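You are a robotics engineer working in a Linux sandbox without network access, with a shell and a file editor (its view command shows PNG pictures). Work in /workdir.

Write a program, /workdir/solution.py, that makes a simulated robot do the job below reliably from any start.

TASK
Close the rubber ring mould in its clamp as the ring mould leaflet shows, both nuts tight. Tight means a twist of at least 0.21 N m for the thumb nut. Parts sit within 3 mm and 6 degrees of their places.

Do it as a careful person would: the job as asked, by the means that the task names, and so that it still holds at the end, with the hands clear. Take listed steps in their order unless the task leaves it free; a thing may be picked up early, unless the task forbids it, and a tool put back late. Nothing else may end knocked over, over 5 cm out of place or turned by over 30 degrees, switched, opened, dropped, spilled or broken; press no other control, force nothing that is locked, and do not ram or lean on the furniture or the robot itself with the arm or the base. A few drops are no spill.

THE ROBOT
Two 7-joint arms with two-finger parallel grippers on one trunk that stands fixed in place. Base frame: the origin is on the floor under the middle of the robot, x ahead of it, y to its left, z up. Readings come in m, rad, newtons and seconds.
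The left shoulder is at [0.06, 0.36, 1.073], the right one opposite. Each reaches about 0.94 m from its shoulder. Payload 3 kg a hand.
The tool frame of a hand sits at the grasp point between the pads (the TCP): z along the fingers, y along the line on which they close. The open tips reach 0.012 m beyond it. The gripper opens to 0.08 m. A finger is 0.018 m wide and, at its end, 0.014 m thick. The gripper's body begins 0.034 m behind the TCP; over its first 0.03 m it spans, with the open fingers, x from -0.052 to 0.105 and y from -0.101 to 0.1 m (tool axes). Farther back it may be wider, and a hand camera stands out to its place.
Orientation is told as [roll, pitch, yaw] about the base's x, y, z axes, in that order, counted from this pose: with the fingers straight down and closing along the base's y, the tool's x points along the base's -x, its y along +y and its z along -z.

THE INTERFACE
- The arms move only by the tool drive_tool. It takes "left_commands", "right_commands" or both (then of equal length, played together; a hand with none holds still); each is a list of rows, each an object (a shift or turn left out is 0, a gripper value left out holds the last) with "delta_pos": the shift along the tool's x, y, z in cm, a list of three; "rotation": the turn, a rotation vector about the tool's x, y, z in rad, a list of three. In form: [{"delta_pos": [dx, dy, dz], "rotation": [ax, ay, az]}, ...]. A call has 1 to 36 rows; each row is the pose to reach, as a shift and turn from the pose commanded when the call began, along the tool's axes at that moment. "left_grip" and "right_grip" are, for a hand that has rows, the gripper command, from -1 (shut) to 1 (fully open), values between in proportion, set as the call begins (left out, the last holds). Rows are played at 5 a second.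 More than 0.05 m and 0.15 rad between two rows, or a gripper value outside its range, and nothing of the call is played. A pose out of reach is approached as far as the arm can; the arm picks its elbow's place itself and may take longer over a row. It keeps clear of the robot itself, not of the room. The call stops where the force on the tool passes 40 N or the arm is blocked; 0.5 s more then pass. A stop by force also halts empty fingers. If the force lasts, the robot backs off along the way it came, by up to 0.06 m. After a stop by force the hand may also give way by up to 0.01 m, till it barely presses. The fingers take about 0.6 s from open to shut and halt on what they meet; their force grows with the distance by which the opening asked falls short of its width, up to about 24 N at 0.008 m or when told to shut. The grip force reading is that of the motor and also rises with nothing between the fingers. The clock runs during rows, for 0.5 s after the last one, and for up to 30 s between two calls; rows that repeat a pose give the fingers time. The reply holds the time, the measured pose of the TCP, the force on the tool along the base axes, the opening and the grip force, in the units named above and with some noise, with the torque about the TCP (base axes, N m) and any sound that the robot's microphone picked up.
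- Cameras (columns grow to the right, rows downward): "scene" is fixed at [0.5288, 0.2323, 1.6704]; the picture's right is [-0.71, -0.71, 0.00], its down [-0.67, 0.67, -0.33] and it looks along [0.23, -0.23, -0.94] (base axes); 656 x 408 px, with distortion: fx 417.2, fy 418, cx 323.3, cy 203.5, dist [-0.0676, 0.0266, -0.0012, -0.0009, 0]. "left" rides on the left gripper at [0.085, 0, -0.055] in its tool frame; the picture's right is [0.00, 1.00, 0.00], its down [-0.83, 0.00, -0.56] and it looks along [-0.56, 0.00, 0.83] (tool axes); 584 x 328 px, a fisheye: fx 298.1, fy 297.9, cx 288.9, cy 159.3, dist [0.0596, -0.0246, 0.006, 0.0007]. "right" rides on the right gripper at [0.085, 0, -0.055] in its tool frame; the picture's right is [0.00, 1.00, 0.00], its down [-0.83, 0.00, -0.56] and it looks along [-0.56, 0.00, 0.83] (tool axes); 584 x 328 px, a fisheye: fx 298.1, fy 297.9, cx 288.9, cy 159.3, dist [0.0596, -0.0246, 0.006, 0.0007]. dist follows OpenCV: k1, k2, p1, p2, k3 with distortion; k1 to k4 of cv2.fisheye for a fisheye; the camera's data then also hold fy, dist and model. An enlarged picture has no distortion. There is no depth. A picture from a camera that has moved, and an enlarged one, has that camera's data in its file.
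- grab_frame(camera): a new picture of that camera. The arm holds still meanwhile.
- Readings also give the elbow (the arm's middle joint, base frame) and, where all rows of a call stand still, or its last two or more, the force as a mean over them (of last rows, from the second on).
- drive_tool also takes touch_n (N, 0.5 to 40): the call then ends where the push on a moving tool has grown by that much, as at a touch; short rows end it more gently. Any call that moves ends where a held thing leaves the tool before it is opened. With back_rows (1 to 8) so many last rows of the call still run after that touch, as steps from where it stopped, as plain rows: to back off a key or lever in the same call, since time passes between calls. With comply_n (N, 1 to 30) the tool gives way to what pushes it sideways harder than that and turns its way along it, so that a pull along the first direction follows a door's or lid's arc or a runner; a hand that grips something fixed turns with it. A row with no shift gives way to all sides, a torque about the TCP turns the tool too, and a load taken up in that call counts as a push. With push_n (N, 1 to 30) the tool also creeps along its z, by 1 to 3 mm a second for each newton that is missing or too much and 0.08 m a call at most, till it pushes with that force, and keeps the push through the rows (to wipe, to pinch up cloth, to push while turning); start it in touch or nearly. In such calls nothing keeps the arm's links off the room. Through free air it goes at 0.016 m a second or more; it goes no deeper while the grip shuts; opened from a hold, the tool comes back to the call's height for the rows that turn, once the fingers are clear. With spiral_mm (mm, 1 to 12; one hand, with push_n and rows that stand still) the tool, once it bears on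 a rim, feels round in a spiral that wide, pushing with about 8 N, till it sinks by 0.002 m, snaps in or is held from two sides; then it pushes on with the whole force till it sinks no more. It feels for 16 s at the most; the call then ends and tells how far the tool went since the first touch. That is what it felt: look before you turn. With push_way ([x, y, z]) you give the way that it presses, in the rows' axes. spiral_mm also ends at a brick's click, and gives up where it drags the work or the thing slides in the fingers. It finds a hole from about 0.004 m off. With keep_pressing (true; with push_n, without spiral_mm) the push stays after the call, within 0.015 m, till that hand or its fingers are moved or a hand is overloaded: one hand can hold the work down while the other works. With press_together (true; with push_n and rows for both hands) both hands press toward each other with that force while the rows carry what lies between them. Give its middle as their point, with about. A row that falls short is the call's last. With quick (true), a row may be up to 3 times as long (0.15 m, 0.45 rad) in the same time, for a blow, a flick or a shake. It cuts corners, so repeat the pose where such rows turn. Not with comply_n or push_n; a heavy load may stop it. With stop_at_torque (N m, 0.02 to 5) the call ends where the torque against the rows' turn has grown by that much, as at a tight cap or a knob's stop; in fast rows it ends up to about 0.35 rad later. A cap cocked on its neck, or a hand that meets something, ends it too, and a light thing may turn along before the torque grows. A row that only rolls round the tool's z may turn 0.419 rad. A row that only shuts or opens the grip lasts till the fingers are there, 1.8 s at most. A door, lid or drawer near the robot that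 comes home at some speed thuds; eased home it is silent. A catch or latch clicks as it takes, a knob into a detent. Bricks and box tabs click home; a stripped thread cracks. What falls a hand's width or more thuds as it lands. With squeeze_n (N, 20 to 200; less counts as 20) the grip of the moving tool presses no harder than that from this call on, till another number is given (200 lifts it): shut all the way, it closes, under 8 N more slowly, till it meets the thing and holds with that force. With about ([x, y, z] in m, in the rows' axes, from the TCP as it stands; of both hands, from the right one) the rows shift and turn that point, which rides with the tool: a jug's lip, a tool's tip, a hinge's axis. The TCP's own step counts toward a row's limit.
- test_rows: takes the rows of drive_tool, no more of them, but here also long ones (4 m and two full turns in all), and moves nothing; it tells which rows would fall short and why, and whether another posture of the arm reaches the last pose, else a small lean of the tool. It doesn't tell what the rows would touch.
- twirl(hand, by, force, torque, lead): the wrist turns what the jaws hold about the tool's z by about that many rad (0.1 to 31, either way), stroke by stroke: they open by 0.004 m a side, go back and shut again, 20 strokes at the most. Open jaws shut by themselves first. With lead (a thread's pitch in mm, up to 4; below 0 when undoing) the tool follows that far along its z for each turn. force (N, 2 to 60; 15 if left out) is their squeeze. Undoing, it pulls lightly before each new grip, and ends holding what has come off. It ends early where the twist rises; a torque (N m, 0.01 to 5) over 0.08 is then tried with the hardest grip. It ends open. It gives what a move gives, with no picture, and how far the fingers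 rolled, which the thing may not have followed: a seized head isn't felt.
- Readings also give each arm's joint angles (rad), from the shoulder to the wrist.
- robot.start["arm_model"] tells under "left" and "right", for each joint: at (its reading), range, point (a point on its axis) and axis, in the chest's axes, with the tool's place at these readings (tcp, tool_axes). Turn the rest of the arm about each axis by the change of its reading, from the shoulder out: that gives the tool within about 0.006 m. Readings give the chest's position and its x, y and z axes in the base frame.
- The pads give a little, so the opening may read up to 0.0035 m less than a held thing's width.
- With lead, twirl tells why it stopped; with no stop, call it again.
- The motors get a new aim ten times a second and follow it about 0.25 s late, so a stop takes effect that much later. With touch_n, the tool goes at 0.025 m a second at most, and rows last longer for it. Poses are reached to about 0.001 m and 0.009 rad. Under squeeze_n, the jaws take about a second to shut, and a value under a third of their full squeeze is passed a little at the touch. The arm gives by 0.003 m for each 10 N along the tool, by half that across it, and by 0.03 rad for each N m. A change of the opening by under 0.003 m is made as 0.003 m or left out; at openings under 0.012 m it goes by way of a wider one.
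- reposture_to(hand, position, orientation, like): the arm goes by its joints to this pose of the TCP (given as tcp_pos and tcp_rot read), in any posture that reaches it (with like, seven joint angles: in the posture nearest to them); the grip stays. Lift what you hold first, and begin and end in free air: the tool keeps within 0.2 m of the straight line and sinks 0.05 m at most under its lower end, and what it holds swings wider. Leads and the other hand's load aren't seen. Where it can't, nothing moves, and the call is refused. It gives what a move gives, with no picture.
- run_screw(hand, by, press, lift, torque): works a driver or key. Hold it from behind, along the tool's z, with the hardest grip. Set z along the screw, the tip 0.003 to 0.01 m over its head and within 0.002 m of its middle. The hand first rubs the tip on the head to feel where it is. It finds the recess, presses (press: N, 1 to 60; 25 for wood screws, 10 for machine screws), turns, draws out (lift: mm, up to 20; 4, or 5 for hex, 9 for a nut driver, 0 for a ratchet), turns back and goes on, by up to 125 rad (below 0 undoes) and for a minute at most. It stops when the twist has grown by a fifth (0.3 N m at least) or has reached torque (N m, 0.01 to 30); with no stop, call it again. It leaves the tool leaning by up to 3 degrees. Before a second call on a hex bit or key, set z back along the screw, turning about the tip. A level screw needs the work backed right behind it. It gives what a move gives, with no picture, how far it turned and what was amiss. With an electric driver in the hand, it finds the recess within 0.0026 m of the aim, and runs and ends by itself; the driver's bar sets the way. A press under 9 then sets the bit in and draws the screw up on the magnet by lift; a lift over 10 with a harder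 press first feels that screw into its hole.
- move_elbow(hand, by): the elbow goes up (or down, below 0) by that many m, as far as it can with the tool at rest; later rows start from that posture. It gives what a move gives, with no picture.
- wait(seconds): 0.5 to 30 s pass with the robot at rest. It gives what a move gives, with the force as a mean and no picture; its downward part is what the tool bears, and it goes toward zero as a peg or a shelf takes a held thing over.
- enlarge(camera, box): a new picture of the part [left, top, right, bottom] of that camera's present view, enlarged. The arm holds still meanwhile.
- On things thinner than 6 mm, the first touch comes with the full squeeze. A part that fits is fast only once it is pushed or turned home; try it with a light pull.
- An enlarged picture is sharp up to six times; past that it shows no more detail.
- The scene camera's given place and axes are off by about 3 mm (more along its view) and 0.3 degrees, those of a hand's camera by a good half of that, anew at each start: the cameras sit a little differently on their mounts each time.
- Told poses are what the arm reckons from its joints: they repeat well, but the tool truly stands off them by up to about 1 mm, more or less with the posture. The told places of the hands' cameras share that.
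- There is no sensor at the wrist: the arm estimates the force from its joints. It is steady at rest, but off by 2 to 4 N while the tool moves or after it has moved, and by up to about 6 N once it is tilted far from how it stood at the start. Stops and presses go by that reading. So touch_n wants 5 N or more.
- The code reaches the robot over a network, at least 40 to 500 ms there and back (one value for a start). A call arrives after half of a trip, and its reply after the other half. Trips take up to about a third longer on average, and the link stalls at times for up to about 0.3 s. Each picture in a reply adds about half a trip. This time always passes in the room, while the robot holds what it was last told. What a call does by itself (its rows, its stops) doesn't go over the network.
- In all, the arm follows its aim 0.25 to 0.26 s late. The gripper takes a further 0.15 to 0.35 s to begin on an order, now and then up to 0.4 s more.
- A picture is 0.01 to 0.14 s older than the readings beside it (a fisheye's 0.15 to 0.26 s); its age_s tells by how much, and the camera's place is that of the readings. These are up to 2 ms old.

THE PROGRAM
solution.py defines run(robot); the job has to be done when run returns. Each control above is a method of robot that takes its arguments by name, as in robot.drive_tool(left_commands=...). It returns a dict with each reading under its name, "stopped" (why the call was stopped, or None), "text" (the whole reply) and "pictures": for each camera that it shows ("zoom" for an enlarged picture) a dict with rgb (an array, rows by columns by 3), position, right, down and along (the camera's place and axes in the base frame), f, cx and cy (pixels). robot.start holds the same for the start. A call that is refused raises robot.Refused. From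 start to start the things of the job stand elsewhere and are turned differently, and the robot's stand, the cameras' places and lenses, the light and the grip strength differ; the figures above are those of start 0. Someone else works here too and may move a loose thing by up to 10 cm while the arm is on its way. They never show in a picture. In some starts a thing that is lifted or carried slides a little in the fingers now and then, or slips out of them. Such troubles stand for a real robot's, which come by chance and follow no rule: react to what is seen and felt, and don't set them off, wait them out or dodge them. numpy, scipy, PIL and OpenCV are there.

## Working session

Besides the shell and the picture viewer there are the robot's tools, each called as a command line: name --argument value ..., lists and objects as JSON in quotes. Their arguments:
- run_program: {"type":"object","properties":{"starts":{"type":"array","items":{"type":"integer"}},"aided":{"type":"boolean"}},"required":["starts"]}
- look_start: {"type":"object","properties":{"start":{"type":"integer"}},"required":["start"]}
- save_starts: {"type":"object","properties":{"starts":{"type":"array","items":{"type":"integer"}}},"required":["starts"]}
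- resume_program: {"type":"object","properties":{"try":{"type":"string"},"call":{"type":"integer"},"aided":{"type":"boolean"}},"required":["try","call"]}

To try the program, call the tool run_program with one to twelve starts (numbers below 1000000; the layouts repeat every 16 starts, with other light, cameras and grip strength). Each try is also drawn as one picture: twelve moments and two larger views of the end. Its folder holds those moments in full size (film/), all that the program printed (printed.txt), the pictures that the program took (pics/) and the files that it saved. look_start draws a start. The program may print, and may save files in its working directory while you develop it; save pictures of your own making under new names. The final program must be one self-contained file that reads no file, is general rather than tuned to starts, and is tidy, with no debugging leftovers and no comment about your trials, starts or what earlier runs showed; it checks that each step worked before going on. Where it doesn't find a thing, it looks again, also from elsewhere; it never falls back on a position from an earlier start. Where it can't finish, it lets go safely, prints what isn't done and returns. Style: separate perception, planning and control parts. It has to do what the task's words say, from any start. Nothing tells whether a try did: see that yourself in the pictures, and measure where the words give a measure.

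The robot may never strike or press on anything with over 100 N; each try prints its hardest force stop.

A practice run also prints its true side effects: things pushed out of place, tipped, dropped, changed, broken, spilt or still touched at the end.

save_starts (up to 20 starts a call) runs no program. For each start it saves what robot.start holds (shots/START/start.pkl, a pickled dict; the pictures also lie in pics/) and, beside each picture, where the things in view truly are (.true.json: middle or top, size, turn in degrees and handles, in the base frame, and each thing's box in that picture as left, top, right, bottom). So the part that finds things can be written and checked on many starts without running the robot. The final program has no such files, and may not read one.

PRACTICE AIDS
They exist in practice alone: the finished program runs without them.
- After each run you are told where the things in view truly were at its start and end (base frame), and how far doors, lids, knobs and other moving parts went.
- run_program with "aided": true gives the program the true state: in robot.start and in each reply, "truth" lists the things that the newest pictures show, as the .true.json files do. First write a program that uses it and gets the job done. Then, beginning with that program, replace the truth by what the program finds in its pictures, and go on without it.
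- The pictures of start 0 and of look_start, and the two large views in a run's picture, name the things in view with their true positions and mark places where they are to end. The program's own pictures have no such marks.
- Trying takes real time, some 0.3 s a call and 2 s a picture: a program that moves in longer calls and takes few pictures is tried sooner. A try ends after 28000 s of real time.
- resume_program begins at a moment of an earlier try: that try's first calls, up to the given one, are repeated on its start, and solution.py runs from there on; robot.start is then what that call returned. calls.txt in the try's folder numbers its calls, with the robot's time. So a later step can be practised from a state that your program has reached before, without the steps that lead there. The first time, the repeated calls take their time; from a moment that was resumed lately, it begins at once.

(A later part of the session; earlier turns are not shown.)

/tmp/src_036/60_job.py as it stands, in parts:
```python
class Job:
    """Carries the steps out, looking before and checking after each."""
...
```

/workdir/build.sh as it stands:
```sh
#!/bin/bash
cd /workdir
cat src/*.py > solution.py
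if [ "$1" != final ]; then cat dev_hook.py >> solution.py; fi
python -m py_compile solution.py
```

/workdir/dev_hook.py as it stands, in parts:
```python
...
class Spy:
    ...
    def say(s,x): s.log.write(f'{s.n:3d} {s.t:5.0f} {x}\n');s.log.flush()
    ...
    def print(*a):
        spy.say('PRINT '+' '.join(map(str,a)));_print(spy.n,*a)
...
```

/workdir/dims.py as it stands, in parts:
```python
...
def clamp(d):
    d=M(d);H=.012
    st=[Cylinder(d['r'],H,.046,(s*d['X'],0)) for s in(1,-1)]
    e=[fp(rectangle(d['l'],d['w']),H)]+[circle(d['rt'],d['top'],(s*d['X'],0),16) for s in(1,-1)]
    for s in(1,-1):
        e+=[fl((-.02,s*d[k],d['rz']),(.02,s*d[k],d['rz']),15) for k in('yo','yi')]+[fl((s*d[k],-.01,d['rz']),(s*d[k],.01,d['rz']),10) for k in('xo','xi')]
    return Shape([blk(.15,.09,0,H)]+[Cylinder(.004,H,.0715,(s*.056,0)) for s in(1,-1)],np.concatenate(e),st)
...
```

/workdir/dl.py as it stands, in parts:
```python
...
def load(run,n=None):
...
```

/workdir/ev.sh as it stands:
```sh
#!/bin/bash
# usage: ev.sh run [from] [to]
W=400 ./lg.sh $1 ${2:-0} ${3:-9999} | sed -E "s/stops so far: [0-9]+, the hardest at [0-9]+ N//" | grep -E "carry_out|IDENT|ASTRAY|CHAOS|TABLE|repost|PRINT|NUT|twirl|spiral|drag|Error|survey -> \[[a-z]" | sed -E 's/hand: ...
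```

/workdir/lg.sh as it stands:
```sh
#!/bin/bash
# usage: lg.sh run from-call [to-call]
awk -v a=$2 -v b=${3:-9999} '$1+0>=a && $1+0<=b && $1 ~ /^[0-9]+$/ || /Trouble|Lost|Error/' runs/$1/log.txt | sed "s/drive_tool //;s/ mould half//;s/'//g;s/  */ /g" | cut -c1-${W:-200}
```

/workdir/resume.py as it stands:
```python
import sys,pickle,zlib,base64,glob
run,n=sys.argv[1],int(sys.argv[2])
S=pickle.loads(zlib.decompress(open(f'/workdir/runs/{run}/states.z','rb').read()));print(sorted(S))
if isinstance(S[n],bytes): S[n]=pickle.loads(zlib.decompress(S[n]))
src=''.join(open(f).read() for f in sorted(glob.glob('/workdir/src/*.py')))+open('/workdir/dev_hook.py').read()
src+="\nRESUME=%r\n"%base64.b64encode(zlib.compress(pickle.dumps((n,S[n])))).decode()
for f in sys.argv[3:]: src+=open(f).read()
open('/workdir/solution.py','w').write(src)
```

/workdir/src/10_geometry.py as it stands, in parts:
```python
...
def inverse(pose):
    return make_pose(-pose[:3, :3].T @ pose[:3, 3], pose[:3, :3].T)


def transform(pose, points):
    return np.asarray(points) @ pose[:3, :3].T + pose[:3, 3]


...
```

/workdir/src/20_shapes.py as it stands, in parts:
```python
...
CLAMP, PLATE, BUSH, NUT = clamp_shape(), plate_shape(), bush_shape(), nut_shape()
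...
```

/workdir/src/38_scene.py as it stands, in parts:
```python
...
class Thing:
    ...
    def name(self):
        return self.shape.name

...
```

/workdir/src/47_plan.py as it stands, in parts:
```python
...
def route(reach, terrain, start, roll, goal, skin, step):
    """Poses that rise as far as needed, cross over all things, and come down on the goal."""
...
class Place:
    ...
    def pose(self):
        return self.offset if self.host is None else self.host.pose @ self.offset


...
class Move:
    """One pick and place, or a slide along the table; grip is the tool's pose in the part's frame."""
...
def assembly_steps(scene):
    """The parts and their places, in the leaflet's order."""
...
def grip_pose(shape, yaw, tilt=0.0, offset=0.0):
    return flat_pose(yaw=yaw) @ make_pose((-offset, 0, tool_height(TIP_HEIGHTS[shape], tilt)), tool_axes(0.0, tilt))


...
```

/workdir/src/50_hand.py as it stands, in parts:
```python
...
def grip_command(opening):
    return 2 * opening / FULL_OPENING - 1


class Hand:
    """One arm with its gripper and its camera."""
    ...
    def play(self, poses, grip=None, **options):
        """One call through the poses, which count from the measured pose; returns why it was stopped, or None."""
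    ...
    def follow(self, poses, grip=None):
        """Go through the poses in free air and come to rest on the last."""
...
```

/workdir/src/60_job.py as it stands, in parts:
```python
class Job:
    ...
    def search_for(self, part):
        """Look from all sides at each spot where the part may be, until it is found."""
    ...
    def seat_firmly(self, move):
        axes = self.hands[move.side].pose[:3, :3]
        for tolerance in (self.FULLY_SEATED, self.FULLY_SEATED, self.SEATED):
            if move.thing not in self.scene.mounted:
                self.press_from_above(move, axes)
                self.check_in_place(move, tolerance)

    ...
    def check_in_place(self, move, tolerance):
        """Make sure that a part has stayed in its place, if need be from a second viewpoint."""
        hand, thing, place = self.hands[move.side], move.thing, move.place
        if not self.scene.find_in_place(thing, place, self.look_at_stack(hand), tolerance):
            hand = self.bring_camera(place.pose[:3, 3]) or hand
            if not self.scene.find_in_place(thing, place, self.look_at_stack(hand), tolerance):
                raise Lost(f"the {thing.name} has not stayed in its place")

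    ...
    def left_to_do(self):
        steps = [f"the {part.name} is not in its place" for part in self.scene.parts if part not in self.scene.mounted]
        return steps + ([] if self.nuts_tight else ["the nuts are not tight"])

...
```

```bash
cd /workdir && cat > /tmp/x81.py <<'E'
def experiment(job, spy):
    sc=job.scene
    thing,place=assembly_steps(sc)[-1]
    m=Move('right',thing,grip_pose(BUSH,0.0),place,0)
    job.check_in_place(m,job.FULLY_SEATED)
    job.seat_firmly(m)
    print(job.left_to_do())
    sc.mounted=[t for t in sc.mounted if t is not thing]
    job.search_for(thing)
E
cat > chaos.py <<'E'
def chaos(job, spy):
    rng=np.random.default_rng(int(abs(spy.start['pictures']['left']['f'])*1e3)+SEED)
    todo=[t for t in job.scene.parts if t.name.split()[0] in DROP for _ in range(DROP[t.name.split()[0]])]
    armed=[];streak=[0]
    Job.TROUBLES_ALLOWED=40
    _lu=Job.line_up
    def lu(self,hand,place):
        t=self.scene.held
        if place.host:
            streak[0]=min(streak[0],1)
            if t in todo:
                todo.remove(t);k=int(rng.random()<.5);armed[:]=[k,rng.uniform(.45,1) if k==0 else rng.uniform(.1,.9)]
        return _lu(self,hand,place)
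    Job.line_up=lu
    _tr=Hand.travel
    def tr(self,goal,terrain,opening=None):
        if armed and self.load:
            if armed[0]==0:
                share=armed[1];armed.clear();streak[0]=0
                poses=route(self.reach,terrain,self.pose,self.roll,goal,self.skin,0.012)
                self.follow(poses[:max(1,int(share*len(poses)))])
                p=self.pose@self.load_pose
                spy.say(f"CHAOS drop {self.load.name} at {p[:3,3]*1e3} rel={transform(inverse(job.scene.clamp.pose),p[:3,3])*1e3}")
                self.play([self.pose]*3,grip_command(min(self.opening+.02,.08)))
                return
            armed[0]-=1
        return _tr(self,goal,terrain,opening)
    Hand.travel=tr
    _ts=Job.take_stock
    def ts(self):
        streak[0]+=1
        if streak[0]>3: raise KeyboardInterrupt('stuck')
        return _ts(self)
    Job.take_stock=ts
    _ci=Job.check_in_place
    def ci(self,*a):
        _ci(self,*a);streak[0]=0
    Job.check_in_place=ci
E
python resume.py 036_start81 293 /tmp/x81.py
```

```text
[38, 64, 82, 101, 122, 152, 172, 192, 211, 221, 236, 242, 248, 254, 260, 268, 293]
```

resume_program --try "036_start81" --call 293 --aided true

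```text
start 81: the program ran to its end; ended at 1040 s after 19 calls; force stops 0; side effects: none; picture: runs/037_start81/film.png
truly, at the start (base frame, m): mould clamp middle [0.663, 0.028, 0.776], turned 5.0 degrees; yellow mould half middle [0.503, 0.28, 0.748], turned 40.0 degrees; pink mould half middle [0.424, -0.088, 0.748], turned 105.0 degrees; pressure plate middle [0.469, 0.055, 0.744], turned -95.0 degrees; slim brass core middle [0.504, -0.087, 0.751], turned -56.0 degrees; stout brass core middle [0.625, 0.294, 0.751], turned 83.0 degrees; brass sprue bush middle [0.638, -0.107, 0.757], turned 61.0 degrees; thumb nut middle [0.513, 0.183, 0.747], turned -101.0 degrees; thumb nut middle [0.566, -0.069, 0.747], turned -145.0 degrees; bush block middle [0.67, 0.19, 0.75], turned -90.0 degrees; black case middle [0.53, 0.36, 0.749], turned -94.0 degrees; orange case middle [0.62, 0.355, 0.749], turned -82.0 degrees; white card box right side middle [0.568, 0.442, 0.741], turned to 0.0 degrees (shut 90.0, open 0.0); white card box right front ear middle [0.483, 0.442, 0.741], turned to -0.0 degrees (shut 90.0, open 0.0); white card box right back ear middle [0.651, 0.442, 0.741], turned to 0.0 degrees (shut 90.0, open 0.0); ring mould leaflet middle [0.906, 0.15, 0.873], turned -97.0 degrees
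truly, at the end (base frame, m): mould clamp middle [0.647, 0.027, 0.776], turned 4.0 degrees; yellow mould half middle [0.648, 0.026, 0.76], turned 5.0 degrees; pink mould half middle [0.647, 0.027, 0.776], turned 4.0 degrees; pressure plate middle [0.647, 0.027, 0.788], turned -176.0 degrees; slim brass core middle [0.63, 0.025, 0.771], turned -52.0 degrees; stout brass core middle [0.663, 0.027, 0.771], turned 83.0 degrees; brass sprue bush middle [0.648, 0.01, 0.789], turned 64.0 degrees; thumb nut middle [0.703, 0.031, 0.799], turned -172.0 degrees; thumb nut middle [0.591, 0.022, 0.799], turned 170.0 degrees; bush block middle [0.67, 0.19, 0.75], turned -90.0 degrees; ring mould leaflet middle [0.906, 0.15, 0.873], turned -97.0 degrees; orange case middle [0.62, 0.355, 0.749], turned -82.0 degrees; black case middle [0.53, 0.36, 0.749], turned -94.0 degrees
truly, parts that move: white card box right side turns from 90 (shut) to 0 (open) degrees: 0 at the start, 0 to 0 on the way, 0 at the end; white card box right front ear turns from 90 (shut) to 0 (open) degrees: -0 at the start, -0 to -0 on the way, -0 at the end; white card box right back ear turns from 90 (shut) to 0 (open) degrees: 0 at the start, 0 to 0 on the way, 0 at the end; white card box inner wall turns from 90 (shut) to 0 (open) degrees: 0 at the start, 0 to 0 on the way, 0 at the end; white card box wall top turns from 90 (shut) to 0 (open) degrees: -0 at the start, -0 to -0 on the way, -0 at the end; white card box front wall turns from 90 (shut) to 0 (open) degrees: -0 at the start, -0 to -0 on the way, -0 at the end; white card box left front ear turns from 90 (shut) to 0 (open) degrees: -0 at the start, -0 to -0 on the way, -0 at the end; white card box right lid wing turns from 90 (shut) to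 0 (open) degrees: 0 at the start, 0 to 0 on the way, 0 at the end
301 []
```

```bash
cd /workdir && W=230 ./lg.sh 037_start81 293 | grep -v "fit " | cut -c1-200; ./build.sh; (cat chaos.py; echo "SEED=0;DROP=dict(yellow=1,stout=1,slim=1,pink=1,pressure=2,thumb=1,sprue=1)") >> solution.py
```

```text
294 0 INPLACE sprue bush True mounted=False [(3.5, 0, 0.69), (3.5, 0, 0.69), (1.3, 6, 0.96)]
294 0 press_from_above 
295 996 r n=3 {right_grip: -1.0} p=[650.5 12.7 863.8] F=[ 0.2 -1. 0.9] Mz=0.10 w=0.0/32 j3=0.24 j7=-0.44 ez=1.26 | 
296 998 r n=7 {} p=[651.4 12.3 830.9] F=[-1. -1.1 2.1] Mz=0.20 w=0.0/32 j3=0.22 j7=-0.43 ez=1.24 | 
297 1004 r n=25 {touch_n: 30.0} p=[651.2 13.5 820.1] F=[-9.3 -6.3 28.4] Mz=0.23 w=0.0/32 j3=0.22 j7=-0.42 ez=1.24 | 
298 1008 r n=17 {push_n: 30.0} p=[649.7 11.3 817.1] F=[-7.3 -5.3 29.5] Mz=0.12 w=0.0/32 j3=0.21 j7=-0.41 ez=1.24 | 
299 1010 r n=8 {} p=[648.5 10.1 845.8] F=[-0.6 -0.8 -1. ] Mz=-0.09 w=0.0/32 j3=0.23 j7=-0.42 ez=1.25 | 
300 1012 r n=3 {} p=[649.3 10.8 861.6] F=[-0.6 -0.4 1.1] Mz=0.03 w=0.0/32 j3=0.23 j7=-0.42 ez=1.26 | 
301 1012 INPLACE sprue bush True mounted=True [(0.2, 0, 0.96), (0.2, 0, 0.96), (17.6, 0, 0.16)]
301 1012 PRINT []
302 1016 r n=19 {right_grip: 1.0} p=[ 381.4 -500. 1073.8] F=[0.7 0.5 0.1] Mz=-0.05 w=79.9/0 j3=-0.16 j7=-0.32 ez=1.38 | 
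303 1024 l n=35 {left_grip: 1.0} p=[691.1 -12.8 907.9] F=[ 0.1 0.4 -0.3] Mz=0.08 w=79.9/0 j3=0.29 j7=-2.98 ez=1.24 | 
305 1028 l n=17 {left_grip: 1.0} p=[671.8 52.6 908. ] F=[ 0.1 -0.8 -0.6] Mz=0.02 w=79.9/0 j3=0.02 j7=-1.63 ez=1.29 | 
307 1032 l n=12 {left_grip: 1.0} p=[649.1 -1. 964.2] F=[ 0. -1.1 -1.5] Mz=-0.07 w=79.9/0 j3=-0.19 j7=-0.69 ez=1.23 | 
309 1035 l n=12 {left_grip: 1.0} p=[606.4 35. 908.5] F=[ 0. 0.5 -2.1] Mz=0.01 w=79.9/0 j3=-0.24 j7=-0.11 ez=1.32 | 
311 1039 l n=17 {left_grip: 1.0} p=[620.8 -32.1 907.9] F=[-1.1 0.6 -0.1] Mz=0.07 w=79.9/0 j3=-0.48 j7=1.39 ez=1.28 | 
312 1039 ASTRAY sprue bush v5 spot=[647.6 9.8] True mid=[648.1 9.6 789.5] lean=1 roll=1 err=[ 0.1 -0.4 0.5] 0.0 [([0.648, 0.01, 0.789], 0)]
```

run_program --starts '[82,83,87,88]' --aided true

```text
start 82: the program ran to its end; ended at 1020 s after 457 calls; force stops 0; side effects: none; picture: runs/038_start82/film.png
truly, at the start (base frame, m): mould clamp middle [0.579, 0.036, 0.776], turned 106.0 degrees; yellow mould half middle [0.528, 0.251, 0.748], turned -147.0 degrees; pink mould half middle [0.561, -0.114, 0.748], turned 122.0 degrees; pressure plate middle [0.429, 0.04, 0.744], turned -86.0 degrees; slim brass core middle [0.694, 0.099, 0.751], turned -44.0 degrees; stout brass core middle [0.678, -0.107, 0.751], turned -40.0 degrees; brass sprue bush middle [0.689, 0.057, 0.757], turned -16.0 degrees; thumb nut middle [0.472, -0.084, 0.747], turned 164.0 degrees; thumb nut middle [0.445, 0.262, 0.747], turned -129.0 degrees; black case middle [0.53, 0.36, 0.749], turned -94.0 degrees; orange case middle [0.62, 0.355, 0.749], turned -82.0 degrees; white card box right front ear middle [0.483, 0.442, 0.741], turned to -0.0 degrees (shut 90.0, open 0.0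); white card box right side middle [0.568, 0.442, 0.741], turned to 0.0 degrees (shut 90.0, open 0.0); bush block middle [0.67, 0.19, 0.75], turned -90.0 degrees; white card box right back ear middle [0.651, 0.442, 0.741], turned to 0.0 degrees (shut 90.0, open 0.0); white card box front wall middle [0.485, 0.55, 0.741], turned to -0.0 degrees (shut 90.0, open 0.0)
truly, at the end (base frame, m): mould clamp middle [0.612, 0.036, 0.776], turned 105.0 degrees; yellow mould half middle [0.613, 0.035, 0.76], turned 105.0 degrees; pink mould half middle [0.613, 0.035, 0.776], turned 105.0 degrees; pressure plate middle [0.724, 0.068, 0.744], turned -67.0 degrees; slim brass core middle [0.617, 0.019, 0.771], turned -64.0 degrees; stout brass core middle [0.608, 0.051, 0.771], turned 162.0 degrees; brass sprue bush middle [0.69, 0.005, 0.757], turned -170.0 degrees; thumb nut middle [0.472, -0.084, 0.747], turned 164.0 degrees; thumb nut middle [0.445, 0.262, 0.747], turned -129.0 degrees; ring mould leaflet middle [0.881, 0.103, 0.873], turned -84.0 degrees; bush block middle [0.67, 0.19, 0.75], turned -90.0 degrees; orange case middle [0.62, 0.355, 0.749], turned -82.0 degrees; black case middle [0.53, 0.36, 0.749], turned -94.0 degrees
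truly, parts that move: white card box right front ear turns from 90 (shut) to 0 (open) degrees: -0 at the start, -0 to -0 on the way, -0 at the end; white card box right side turns from 90 (shut) to 0 (open) degrees: 0 at the start, 0 to 0 on the way, 0 at the end; white card box right back ear turns from 90 (shut) to 0 (open) degrees: 0 at the start, 0 to 0 on the way, 0 at the end; white card box front wall turns from 90 (shut) to 0 (open) degrees: -0 at the start, -0 to -0 on the way, -0 at the end; white card box inner wall turns from 90 (shut) to 0 (open) degrees: 0 at the start, 0 to 0 on the way, 0 at the end; white card box wall top turns from 90 (shut) to 0 (open) degrees: -0 at the start, -0 to -0 on the way, -0 at the end; white card box left front ear turns from 90 (shut) to 0 (open) degrees: -0 at the start, -0 to -0 on the way, -0 at the end; white card box right lid wing turns from 90 (shut) to 0 (open) degrees: 0 at the start, 0 to 0 on the way, 0 at the end
50 Set back: the part slipped out of the fingers.
112 Set back: the part slipped out of the fingers.
179 Set back: the part slipped out of the fingers.
243 Set back: the part slipped out of the fingers.
331 Set back: the part slipped out of the fingers.
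365 Set back: the part slipped out of the fingers.
395 Set back: the pressure plate cannot be brought to its place.
427 Set back: the pressure plate cannot be brought to its place.
457 Set back: the pressure plate cannot be brought to its place.
457 EXC KeyboardInterrupt('stuck')

start 83: the program ran to its end; ended at 1350 s after 551 calls; force stops 0; side effects: none; picture: runs/038_start83/film.png
truly, at the start (base frame, m): mould clamp middle [0.559, -0.043, 0.776], turned 38.0 degrees; yellow mould half middle [0.479, 0.184, 0.748], turned -167.0 degrees; pink mould half middle [0.632, -0.213, 0.748], turned 62.0 degrees; pressure plate middle [0.608, 0.179, 0.744], turned 179.0 degrees; slim brass core middle [0.396, -0.037, 0.751], turned -170.0 degrees; stout brass core middle [0.689, -0.122, 0.751], turned 23.0 degrees; brass sprue bush middle [0.703, -0.001, 0.757], turned 166.0 degrees; thumb nut middle [0.564, 0.09, 0.747], turned 109.0 degrees; thumb nut middle [0.519, -0.217, 0.747], turned 164.0 degrees; bush block middle [0.67, 0.09, 0.75], turned -90.0 degrees; orange case middle [0.62, 0.255, 0.749], turned -82.0 degrees; black case middle [0.53, 0.26, 0.749], turned -94.0 degrees; white card box right side middle [0.568, 0.342, 0.741], turned to 0.0 degrees (shut 90.0, open 0.0); white card box right back ear middle [0.651, 0.342, 0.741], turned to 0.0 degrees (shut 90.0, open 0.0); white card box right front ear middle [0.483, 0.342, 0.741], turned to -0.0 degrees (shut 90.0, open 0.0); ring mould leaflet middle [0.909, -0.01, 0.873], turned -71.0 degrees
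truly, at the end (base frame, m): mould clamp middle [0.572, -0.056, 0.776], turned 38.0 degrees; yellow mould half middle [0.573, -0.056, 0.76], turned 38.0 degrees; pink mould half middle [0.573, -0.056, 0.776], turned 38.0 degrees; pressure plate middle [0.572, -0.055, 0.788], turned 39.0 degrees; slim brass core middle [0.559, -0.066, 0.771], turned 132.0 degrees; stout brass core middle [0.585, -0.046, 0.771], turned 97.0 degrees; brass sprue bush middle [0.703, -0.001, 0.757], turned 166.0 degrees; thumb nut middle [0.58, 0.136, 0.754], turned 120.0 degrees; thumb nut middle [0.616, -0.021, 0.807], turned 169.0 degrees; bush block middle [0.67, 0.09, 0.75], turned -90.0 degrees; ring mould leaflet middle [0.909, -0.01, 0.873], turned -71.0 degrees; orange case middle [0.62, 0.255, 0.749], turned -82.0 degrees; white card box inner wall middle [0.436, 0.45, 0.741], turned to 0.0 degrees (shut 90.0, open 0.0); black case middle [0.53, 0.26, 0.749], turned -94.0 degrees; white card box wall top middle [0.46, 0.45, 0.741], turned to -0.0 degrees (shut 90.0, open 0.0); white card box front wall middle [0.485, 0.45, 0.741], turned to -0.0 degrees (shut 90.0, open 0.0)
truly, parts that move: white card box right side turns from 90 (shut) to 0 (open) degrees: 0 at the start, 0 to 0 on the way, 0 at the end; white card box right back ear turns from 90 (shut) to 0 (open) degrees: 0 at the start, 0 to 0 on the way, 0 at the end; white card box right front ear turns from 90 (shut) to 0 (open) degrees: -0 at the start, -0 to -0 on the way, -0 at the end; white card box inner wall turns from 90 (shut) to 0 (open) degrees: 0 at the start, 0 to 0 on the way, 0 at the end; white card box wall top turns from 90 (shut) to 0 (open) degrees: -0 at the start, -0 to -0 on the way, -0 at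 the end; white card box front wall turns from 90 (shut) to 0 (open) degrees: -0 at the start, -0 to -0 on the way, -0 at the end; white card box left front ear turns from 90 (shut) to 0 (open) degrees: -0 at the start, -0 to -0 on the way, -0 at the end; white card box right lid wing turns from 90 (shut) to 0 (open) degrees: 0 at the start, 0 to 0 on the way, 0 at the end
49 Set back: the part slipped out of the fingers.
102 Set back: the part slipped out of the fingers.
170 Set back: the part slipped out of the fingers.
227 Set back: the part slipped out of the fingers.
317 Set back: the part slipped out of the fingers.
353 Set back: the part slipped out of the fingers.
404 Set back: the part slipped out of the fingers.
433 Set back: the thumb nut is not where it was.
499 Set back: the thumb nut is not where it was.
551 Set back: the thumb nut was not found.
551 EXC KeyboardInterrupt('stuck')

start 87: the program ran to its end; ended at 504 s after 186 calls; force stops 0; side effects: none; picture: runs/038_start87/film.png
truly, at the start (base frame, m): mould clamp middle [0.688, 0.02, 0.776], turned -165.0 degrees; yellow mould half middle [0.543, -0.004, 0.748], turned 15.0 degrees; pink mould half middle [0.62, -0.116, 0.748], turned -41.0 degrees; pressure plate middle [0.475, 0.147, 0.744], turned -81.0 degrees; slim brass core middle [0.458, 0.262, 0.751], turned -91.0 degrees; stout brass core middle [0.543, -0.119, 0.751], turned 146.0 degrees; brass sprue bush middle [0.71, 0.204, 0.757], turned 140.0 degrees; thumb nut middle [0.471, -0.136, 0.747], turned -5.0 degrees; thumb nut middle [0.745, -0.182, 0.747], turned 157.0 degrees; orange case middle [0.62, 0.305, 0.749], turned -82.0 degrees; black case middle [0.53, 0.31, 0.749], turned -94.0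 degrees; bush block middle [0.67, 0.14, 0.75], turned -90.0 degrees; white card box right side middle [0.568, 0.392, 0.741], turned to 0.0 degrees (shut 90.0, open 0.0); white card box right back ear middle [0.651, 0.392, 0.741], turned to 0.0 degrees (shut 90.0, open 0.0); white card box right front ear middle [0.483, 0.392, 0.741], turned to -0.0 degrees (shut 90.0, open 0.0); white card box right lid wing middle [0.732, 0.402, 0.741], turned to 0.0 degrees (shut 90.0, open 0.0)
truly, at the end (base frame, m): mould clamp middle [0.688, 0.02, 0.776], turned -165.0 degrees; yellow mould half middle [0.67, 0.082, 0.755], turned -165.0 degrees; pink mould half middle [0.594, -0.166, 0.748], turned -38.0 degrees; pressure plate middle [0.475, 0.147, 0.744], turned -81.0 degrees; slim brass core middle [0.458, 0.262, 0.751], turned -91.0 degrees; stout brass core middle [0.543, -0.119, 0.751], turned 146.0 degrees; brass sprue bush middle [0.71, 0.204, 0.757], turned 140.0 degrees; thumb nut middle [0.471, -0.136, 0.747], turned -5.0 degrees; thumb nut middle [0.745, -0.182, 0.747], turned 157.0 degrees; bush block middle [0.668, 0.144, 0.75], turned -86.0 degrees; ring mould leaflet middle [0.919, 0.016, 0.873], turned -87.0 degrees; orange case middle [0.62, 0.305, 0.749], turned -82.0 degrees; black case middle [0.53, 0.31, 0.749], turned -94.0 degrees; white card box right back ear middle [0.651, 0.392, 0.741], turned to 0.0 degrees (shut 90.0, open 0.0); white card box right side middle [0.568, 0.392, 0.741], turned to 0.0 degrees (shut 90.0, open 0.0); white card box right lid wing middle [0.732, 0.402, 0.741], turned to 0.0 degrees (shut 90.0, open 0.0)
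truly, parts that move: white card box right side turns from 90 (shut) to 0 (open) degrees: 0 at the start, 0 to 0 on the way, 0 at the end; white card box right back ear turns from 90 (shut) to 0 (open) degrees: 0 at the start, 0 to 0 on the way, 0 at the end; white card box right front ear turns from 90 (shut) to 0 (open) degrees: -0 at the start, -0 to -0 on the way, -0 at the end; white card box right lid wing turns from 90 (shut) to 0 (open) degrees: 0 at the start, 0 to 0 on the way, 0 at the end; white card box inner wall turns from 90 (shut) to 0 (open) degrees: 0 at the start, 0 to 0 on the way, 0 at the end; white card box wall top turns from 90 (shut) to 0 (open) degrees: -0 at the start, -0 to -0 on the way, -0 at the end; white card box front wall turns from 90 (shut) to 0 (open) degrees: -0 at the start, -0 to -0 on the way, -0 at the end; white card box left front ear turns from 90 (shut) to 0 (open) degrees: -0 at the start, -0 to -0 on the way, -0 at the end
26 Set back: the views of the pink mould half do not agree.
77 Set back: the part slipped out of the fingers.
113 Set back: the yellow mould half cannot be brought to its place.
150 Set back: the yellow mould half cannot be brought to its place.
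186 Set back: the yellow mould half cannot be brought to its place.
186 EXC KeyboardInterrupt('stuck')

start 88: the program ran to its end; ended at 759 s after 301 calls; force stops 0; side effects: none; picture: runs/038_start88/film.png
truly, at the start (base frame, m): mould clamp middle [0.567, 0.009, 0.776], turned -114.0 degrees; yellow mould half middle [0.711, 0.236, 0.748], turned -19.0 degrees; pink mould half middle [0.714, -0.097, 0.748], turned -52.0 degrees; pressure plate middle [0.414, 0.083, 0.744], turned 80.0 degrees; slim brass core middle [0.707, 0.05, 0.751], turned -46.0 degrees; stout brass core middle [0.462, -0.139, 0.751], turned 25.0 degrees; brass sprue bush middle [0.637, -0.117, 0.757], turned -92.0 degrees; thumb nut middle [0.417, -0.087, 0.747], turned 27.0 degrees; thumb nut middle [0.575, -0.171, 0.747], turned -150.0 degrees; bush block middle [0.67, 0.14, 0.75], turned -90.0 degrees; orange case middle [0.62, 0.305, 0.749], turned -82.0 degrees; black case middle [0.53, 0.31, 0.749], turned -94.0 degrees; white card box right side middle [0.568, 0.392, 0.741], turned to 0.0 degrees (shut 90.0, open 0.0); white card box right back ear middle [0.651, 0.392, 0.741], turned to 0.0 degrees (shut 90.0, open 0.0); white card box right front ear middle [0.483, 0.392, 0.741], turned to -0.0 degrees (shut 90.0, open 0.0); ring mould leaflet middle [0.887, 0.107, 0.873], turned -92.0 degrees
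truly, at the end (base frame, m): mould clamp middle [0.567, 0.009, 0.776], turned -114.0 degrees; yellow mould half middle [0.568, 0.009, 0.76], turned -114.0 degrees; pink mould half middle [0.632, -0.026, 0.748], turned -118.0 degrees; pressure plate middle [0.414, 0.083, 0.744], turned 80.0 degrees; slim brass core middle [0.574, 0.025, 0.771], turned -136.0 degrees; stout brass core middle [0.561, -0.005, 0.771], turned -121.0 degrees; brass sprue bush middle [0.637, -0.117, 0.757], turned -92.0 degrees; thumb nut middle [0.417, -0.087, 0.747], turned 27.0 degrees; thumb nut middle [0.575, -0.171, 0.747], turned -150.0 degrees; bush block middle [0.67, 0.14, 0.75], turned -90.0 degrees; ring mould leaflet middle [0.887, 0.107, 0.873], turned -92.0 degrees; white card box inner wall middle [0.436, 0.5, 0.741], turned to 0.0 degrees (shut 90.0, open 0.0); white card box wall top middle [0.46, 0.5, 0.741], turned to -0.0 degrees (shut 90.0, open 0.0); white card box front wall middle [0.485, 0.5, 0.741], turned to -0.0 degrees (shut 90.0, open 0.0); orange case middle [0.62, 0.305, 0.749], turned -82.0 degrees; white card box right front ear middle [0.483, 0.392, 0.741], turned to -0.0 degrees (shut 90.0, open 0.0)
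truly, parts that move: white card box right side turns from 90 (shut) to 0 (open) degrees: 0 at the start, 0 to 0 on the way, 0 at the end; white card box right back ear turns from 90 (shut) to 0 (open) degrees: 0 at the start, 0 to 0 on the way, 0 at the end; white card box right front ear turns from 90 (shut) to 0 (open) degrees: -0 at the start, -0 to -0 on the way, -0 at the end; white card box inner wall turns from 90 (shut) to 0 (open) degrees: 0 at the start, 0 to 0 on the way, 0 at the end; white card box wall top turns from 90 (shut) to 0 (open) degrees: -0 at the start, -0 to -0 on the way, -0 at the end; white card box front wall turns from 90 (shut) to 0 (open) degrees: -0 at the start, -0 to -0 on the way, -0 at the end; white card box left front ear turns from 90 (shut) to 0 (open) degrees: -0 at the start, -0 to -0 on the way, -0 at the end; white card box left side turns from 90 (shut) to 0 (open) degrees: 0 at the start, 0 to 0 on the way, 0 at the end
49 Set back: the part slipped out of the fingers.
106 Set back: the part slipped out of the fingers.
133 Planning anew: the stout core lies otherwise than was planned for.
176 Set back: the part slipped out of the fingers.
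228 Set back: the part slipped out of the fingers.
252 Set back: the pink mould half cannot be brought to its place.
277 Set back: the pink mould half cannot be brought to its place.
301 Set back: the pink mould half cannot be brought to its place.
301 EXC KeyboardInterrupt('stuck')
```

```bash
cd /workdir; for s in 82 83 87 88; do echo == $s; W=170 ./ev.sh 038_start$s | grep -E "CHAOS|ASTRAY|host=None|Error|drag" | sed 's/ at \[[^]]*\]//;s/spot=\[[^]]*\] //' ; done
```

```text
== 82
 49 121 CHAOS drop yellow rel=[ 0.7 64.6 83.7]
 72 172 ASTRAY yellow v5 True mid=[522.2 20.9 756.3] lean=18 roll=-18 err=[1.2 0.9 0.3] 0.2 [([0.521, 0.02, 0.756], 18)]
111 239 CHAOS drop stout core rel=[-64.6 9. 83.9]
136 294 ASTRAY stout core v5 True mid=[677.8 -83.3 749.3] lean=90 roll=-1 err=[-0.2 -0.3 -0.7] 0.0 [([0.678, -0.083, 0.75], 90)]
136 294 carry_out stout core right cost=1.5 host=None tilt=[0.51, 0.87]
178 378 CHAOS drop slim core rel=[ 11. -19. 55.8]
203 432 ASTRAY slim core v5 False [([0.594, 0.05, 0.779], 0)]
214 460 ASTRAY slim core v5 True mid=[594.5 51.3 779.9] lean=0 roll=-0 err=[0.5 1.3 0.9] 0.0 [([0.594, 0.05, 0.779], 0)]
242 514 CHAOS drop pink rel=[ -9.3 107.2 101.8]
265 567 ASTRAY pink v5 True mid=[475.3 2.7 753.9] lean=11 roll=11 err=[0.3 0.7 0.9] -0.2 [([0.475, 0.002, 0.753], 11)]
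301 656 ASTRAY pink v5 True mid=[475.5 2.7 753.6] lean=11 roll=11 err=[0.5 0.7 0.6] -0.2 [([0.475, 0.002, 0.753], 11)]
330 710 CHAOS drop pressure plate rel=[ 0.7 99.8 120.4]
354 763 ASTRAY pressure plate v5 True mid=[516.9 11.9 744.6] lean=0 roll=0 err=[0.9 0.9 0.6] -0.5 [([0.516, 0.011, 0.744], 0)]
364 788 CHAOS drop pressure plate rel=[ 1.5 -100.9 120.9]
395 864 ASTRAY pressure plate v2 True mid=[724.2 69.1 744.7] lean=0 roll=0 err=[0.2 1.1 0.7] 0.1 [([0.724, 0.068, 0.744], 180)]
427 944 ASTRAY pressure plate v2 True mid=[724.5 69.4 744.8] lean=0 roll=-0 err=[0.5 1.4 0.8] 0.0 [([0.724, 0.068, 0.744], 180)]
457 1020 ASTRAY pressure plate v2 True mid=[724.5 69.1 744.8] lean=1 roll=1 err=[0.5 1.1 0.8] -0.1 [([0.724, 0.068, 0.744], 180)]
== 83
 48 116 CHAOS drop yellow rel=[ 0.4 63.9 85.1]
 74 183 ASTRAY yellow v5 True mid=[521.4 4.1 755.2] lean=18 roll=-18 err=[-1.6 0.1 -0.8] 0.2 [([0.523, 0.004, 0.756], 18)]
101 237 CHAOS drop stout core rel=[ 28.3 -87. 51.4]
128 298 ASTRAY stout core v5 True mid=[ 617.3 -100.7 749.3] lean=90 roll=24 err=[-0.7 0.3 -0.7] 0.0 [([0.618, -0.101, 0.75], 90)]
128 298 carry_out stout core right cost=3.8 host=None tilt=[0.51, 0.87]
169 390 CHAOS drop slim core rel=[-48.4 76.7 50. ]
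196 452 ASTRAY slim core v5 True mid=[474.3 -13.3 750.9] lean=1 roll=-0 err=[ 0.3 -0.3 -0.1] 0.0 [([0.474, -0.013, 0.751], 0)]
226 527 CHAOS drop pink rel=[ -2.1 86.2 103.7]
251 591 ASTRAY pink v5 True mid=[508.3 26. 747.5] lean=0 roll=-0 err=[-0.7 -0. -0.5] 0.2 [([0.509, 0.026, 0.748], 0)]
287 690 ASTRAY pink v5 True mid=[508.3 26. 747.7] lean=0 roll=-0 err=[-0.7 -0. -0.3] 0.2 [([0.509, 0.026, 0.748], 0)]
316 757 CHAOS drop pressure plate rel=[ 0.5 99.5 120.8]
341 822 ASTRAY pressure plate v5 True mid=[508.3 26.5 743.4] lean=0 roll=0 err=[ -1.7 3.5 -120.6] 2.2 [([0.51, 0.023, 0.864], 0)]
352 849 CHAOS drop pressure plate rel=[ 0.9 -99.5 121.1]
376 905 ASTRAY pressure plate v5 True mid=[ 633.1 -132.7 743.5] lean=0 roll=0 err=[ 123.1 -155.7 -120.5] -0.2 [([0.51, 0.023, 0.864], 0)]
403 966 CHAOS drop thumb nut rel=[56.1 0.9 97.9]
461 1107 ASTRAY thumb nut v5 True mid=[575.9 105. 747.1] lean=180 roll=0 err=[11.9 15. 0.1] 8.0 [([0.564, 0.09, 0.747], 0), ([0.519, -0.217, 0.747], 0)
461 1107 carry_out thumb nut left cost=1.5 host=None tilt=[0.51, 0.87]
483 1157 ASTRAY thumb nut v5 False [([0.58, 0.136, 0.754], 90), ([0.616, -0.021, 0.807], 0)]
495 1188 ASTRAY thumb nut v5 False [([0.58, 0.136, 0.754], 90), ([0.616, -0.021, 0.807], 0)]
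495 1188 carry_out thumb nut left cost=1.4 host=None tilt=[0.51, 0.87]
539 1320 ASTRAY thumb nut v5 False [([0.58, 0.136, 0.754], 90), ([0.616, -0.021, 0.807], 0)]
551 1350 ASTRAY thumb nut v5 False [([0.58, 0.136, 0.754], 90), ([0.616, -0.021, 0.807], 0)]
== 87
 76 201 CHAOS drop yellow rel=[ 0.5 -65.4 84.5]
113 297 ASTRAY yellow v5 True mid=[670. 82. 754.8] lean=16 roll=16 err=[-0. 0. -0.2] 0.1 [([0.67, 0.082, 0.755], 16)]
150 402 ASTRAY yellow v5 True mid=[669.9 82. 755. ] lean=16 roll=16 err=[-0.1 -0. 0. ] 0.1 [([0.67, 0.082, 0.755], 16)]
186 504 ASTRAY yellow v5 True mid=[669.9 82. 755.1] lean=16 roll=16 err=[-0.1 0. 0.1] 0.1 [([0.67, 0.082, 0.755], 16)]
== 88
 48 125 CHAOS drop yellow rel=[ 0.1 -63.9 84.8]
 71 183 ASTRAY yellow v5 True mid=[507.2 32.9 755.1] lean=16 roll=16 err=[0.2 0.9 0.1] 0.1 [([0.507, 0.032, 0.755], 16)]
105 256 CHAOS drop stout core rel=[ 52.8 -46. 50.3]
131 321 ASTRAY stout core v5 True mid=[485.9 -20. 749.6] lean=90 roll=-13 err=[ 0.9 -0. -0.4] 0.0 [([0.485, -0.02, 0.75], 90)]
131 321 carry_out stout core right cost=3.9 host=None tilt=[0.87, 0.51]
133 330 carry_out stout core right cost=3.9 host=None tilt=[0.87, 0.51]
175 420 CHAOS drop slim core rel=[-45.5 79.3 70.4]
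200 480 ASTRAY slim core v5 True mid=[658.7 19. 751.6] lean=0 roll=0 err=[-0.3 0. 0.6] 0.0 [([0.659, 0.019, 0.751], 0)]
227 545 CHAOS drop pink rel=[ 2.8 11.2 102.5]
252 607 ASTRAY pink v5 True mid=[632.8 -25.5 748.1] lean=180 roll=-0 err=[0.8 0.5 0.1] 0.2 [([0.632, -0.026, 0.748], 180)]
277 685 ASTRAY pink v5 True mid=[632.8 -25.4 748.1] lean=180 roll=-0 err=[0.8 0.6 0.1] 0.2 [([0.632, -0.026, 0.748], 180)]
301 759 ASTRAY pink v5 True mid=[632.8 -25.4 747.9] lean=180 roll=-0 err=[ 0.8 0.6 -0.1] 0.2 [([0.632, -0.026, 0.748], 180)]
```

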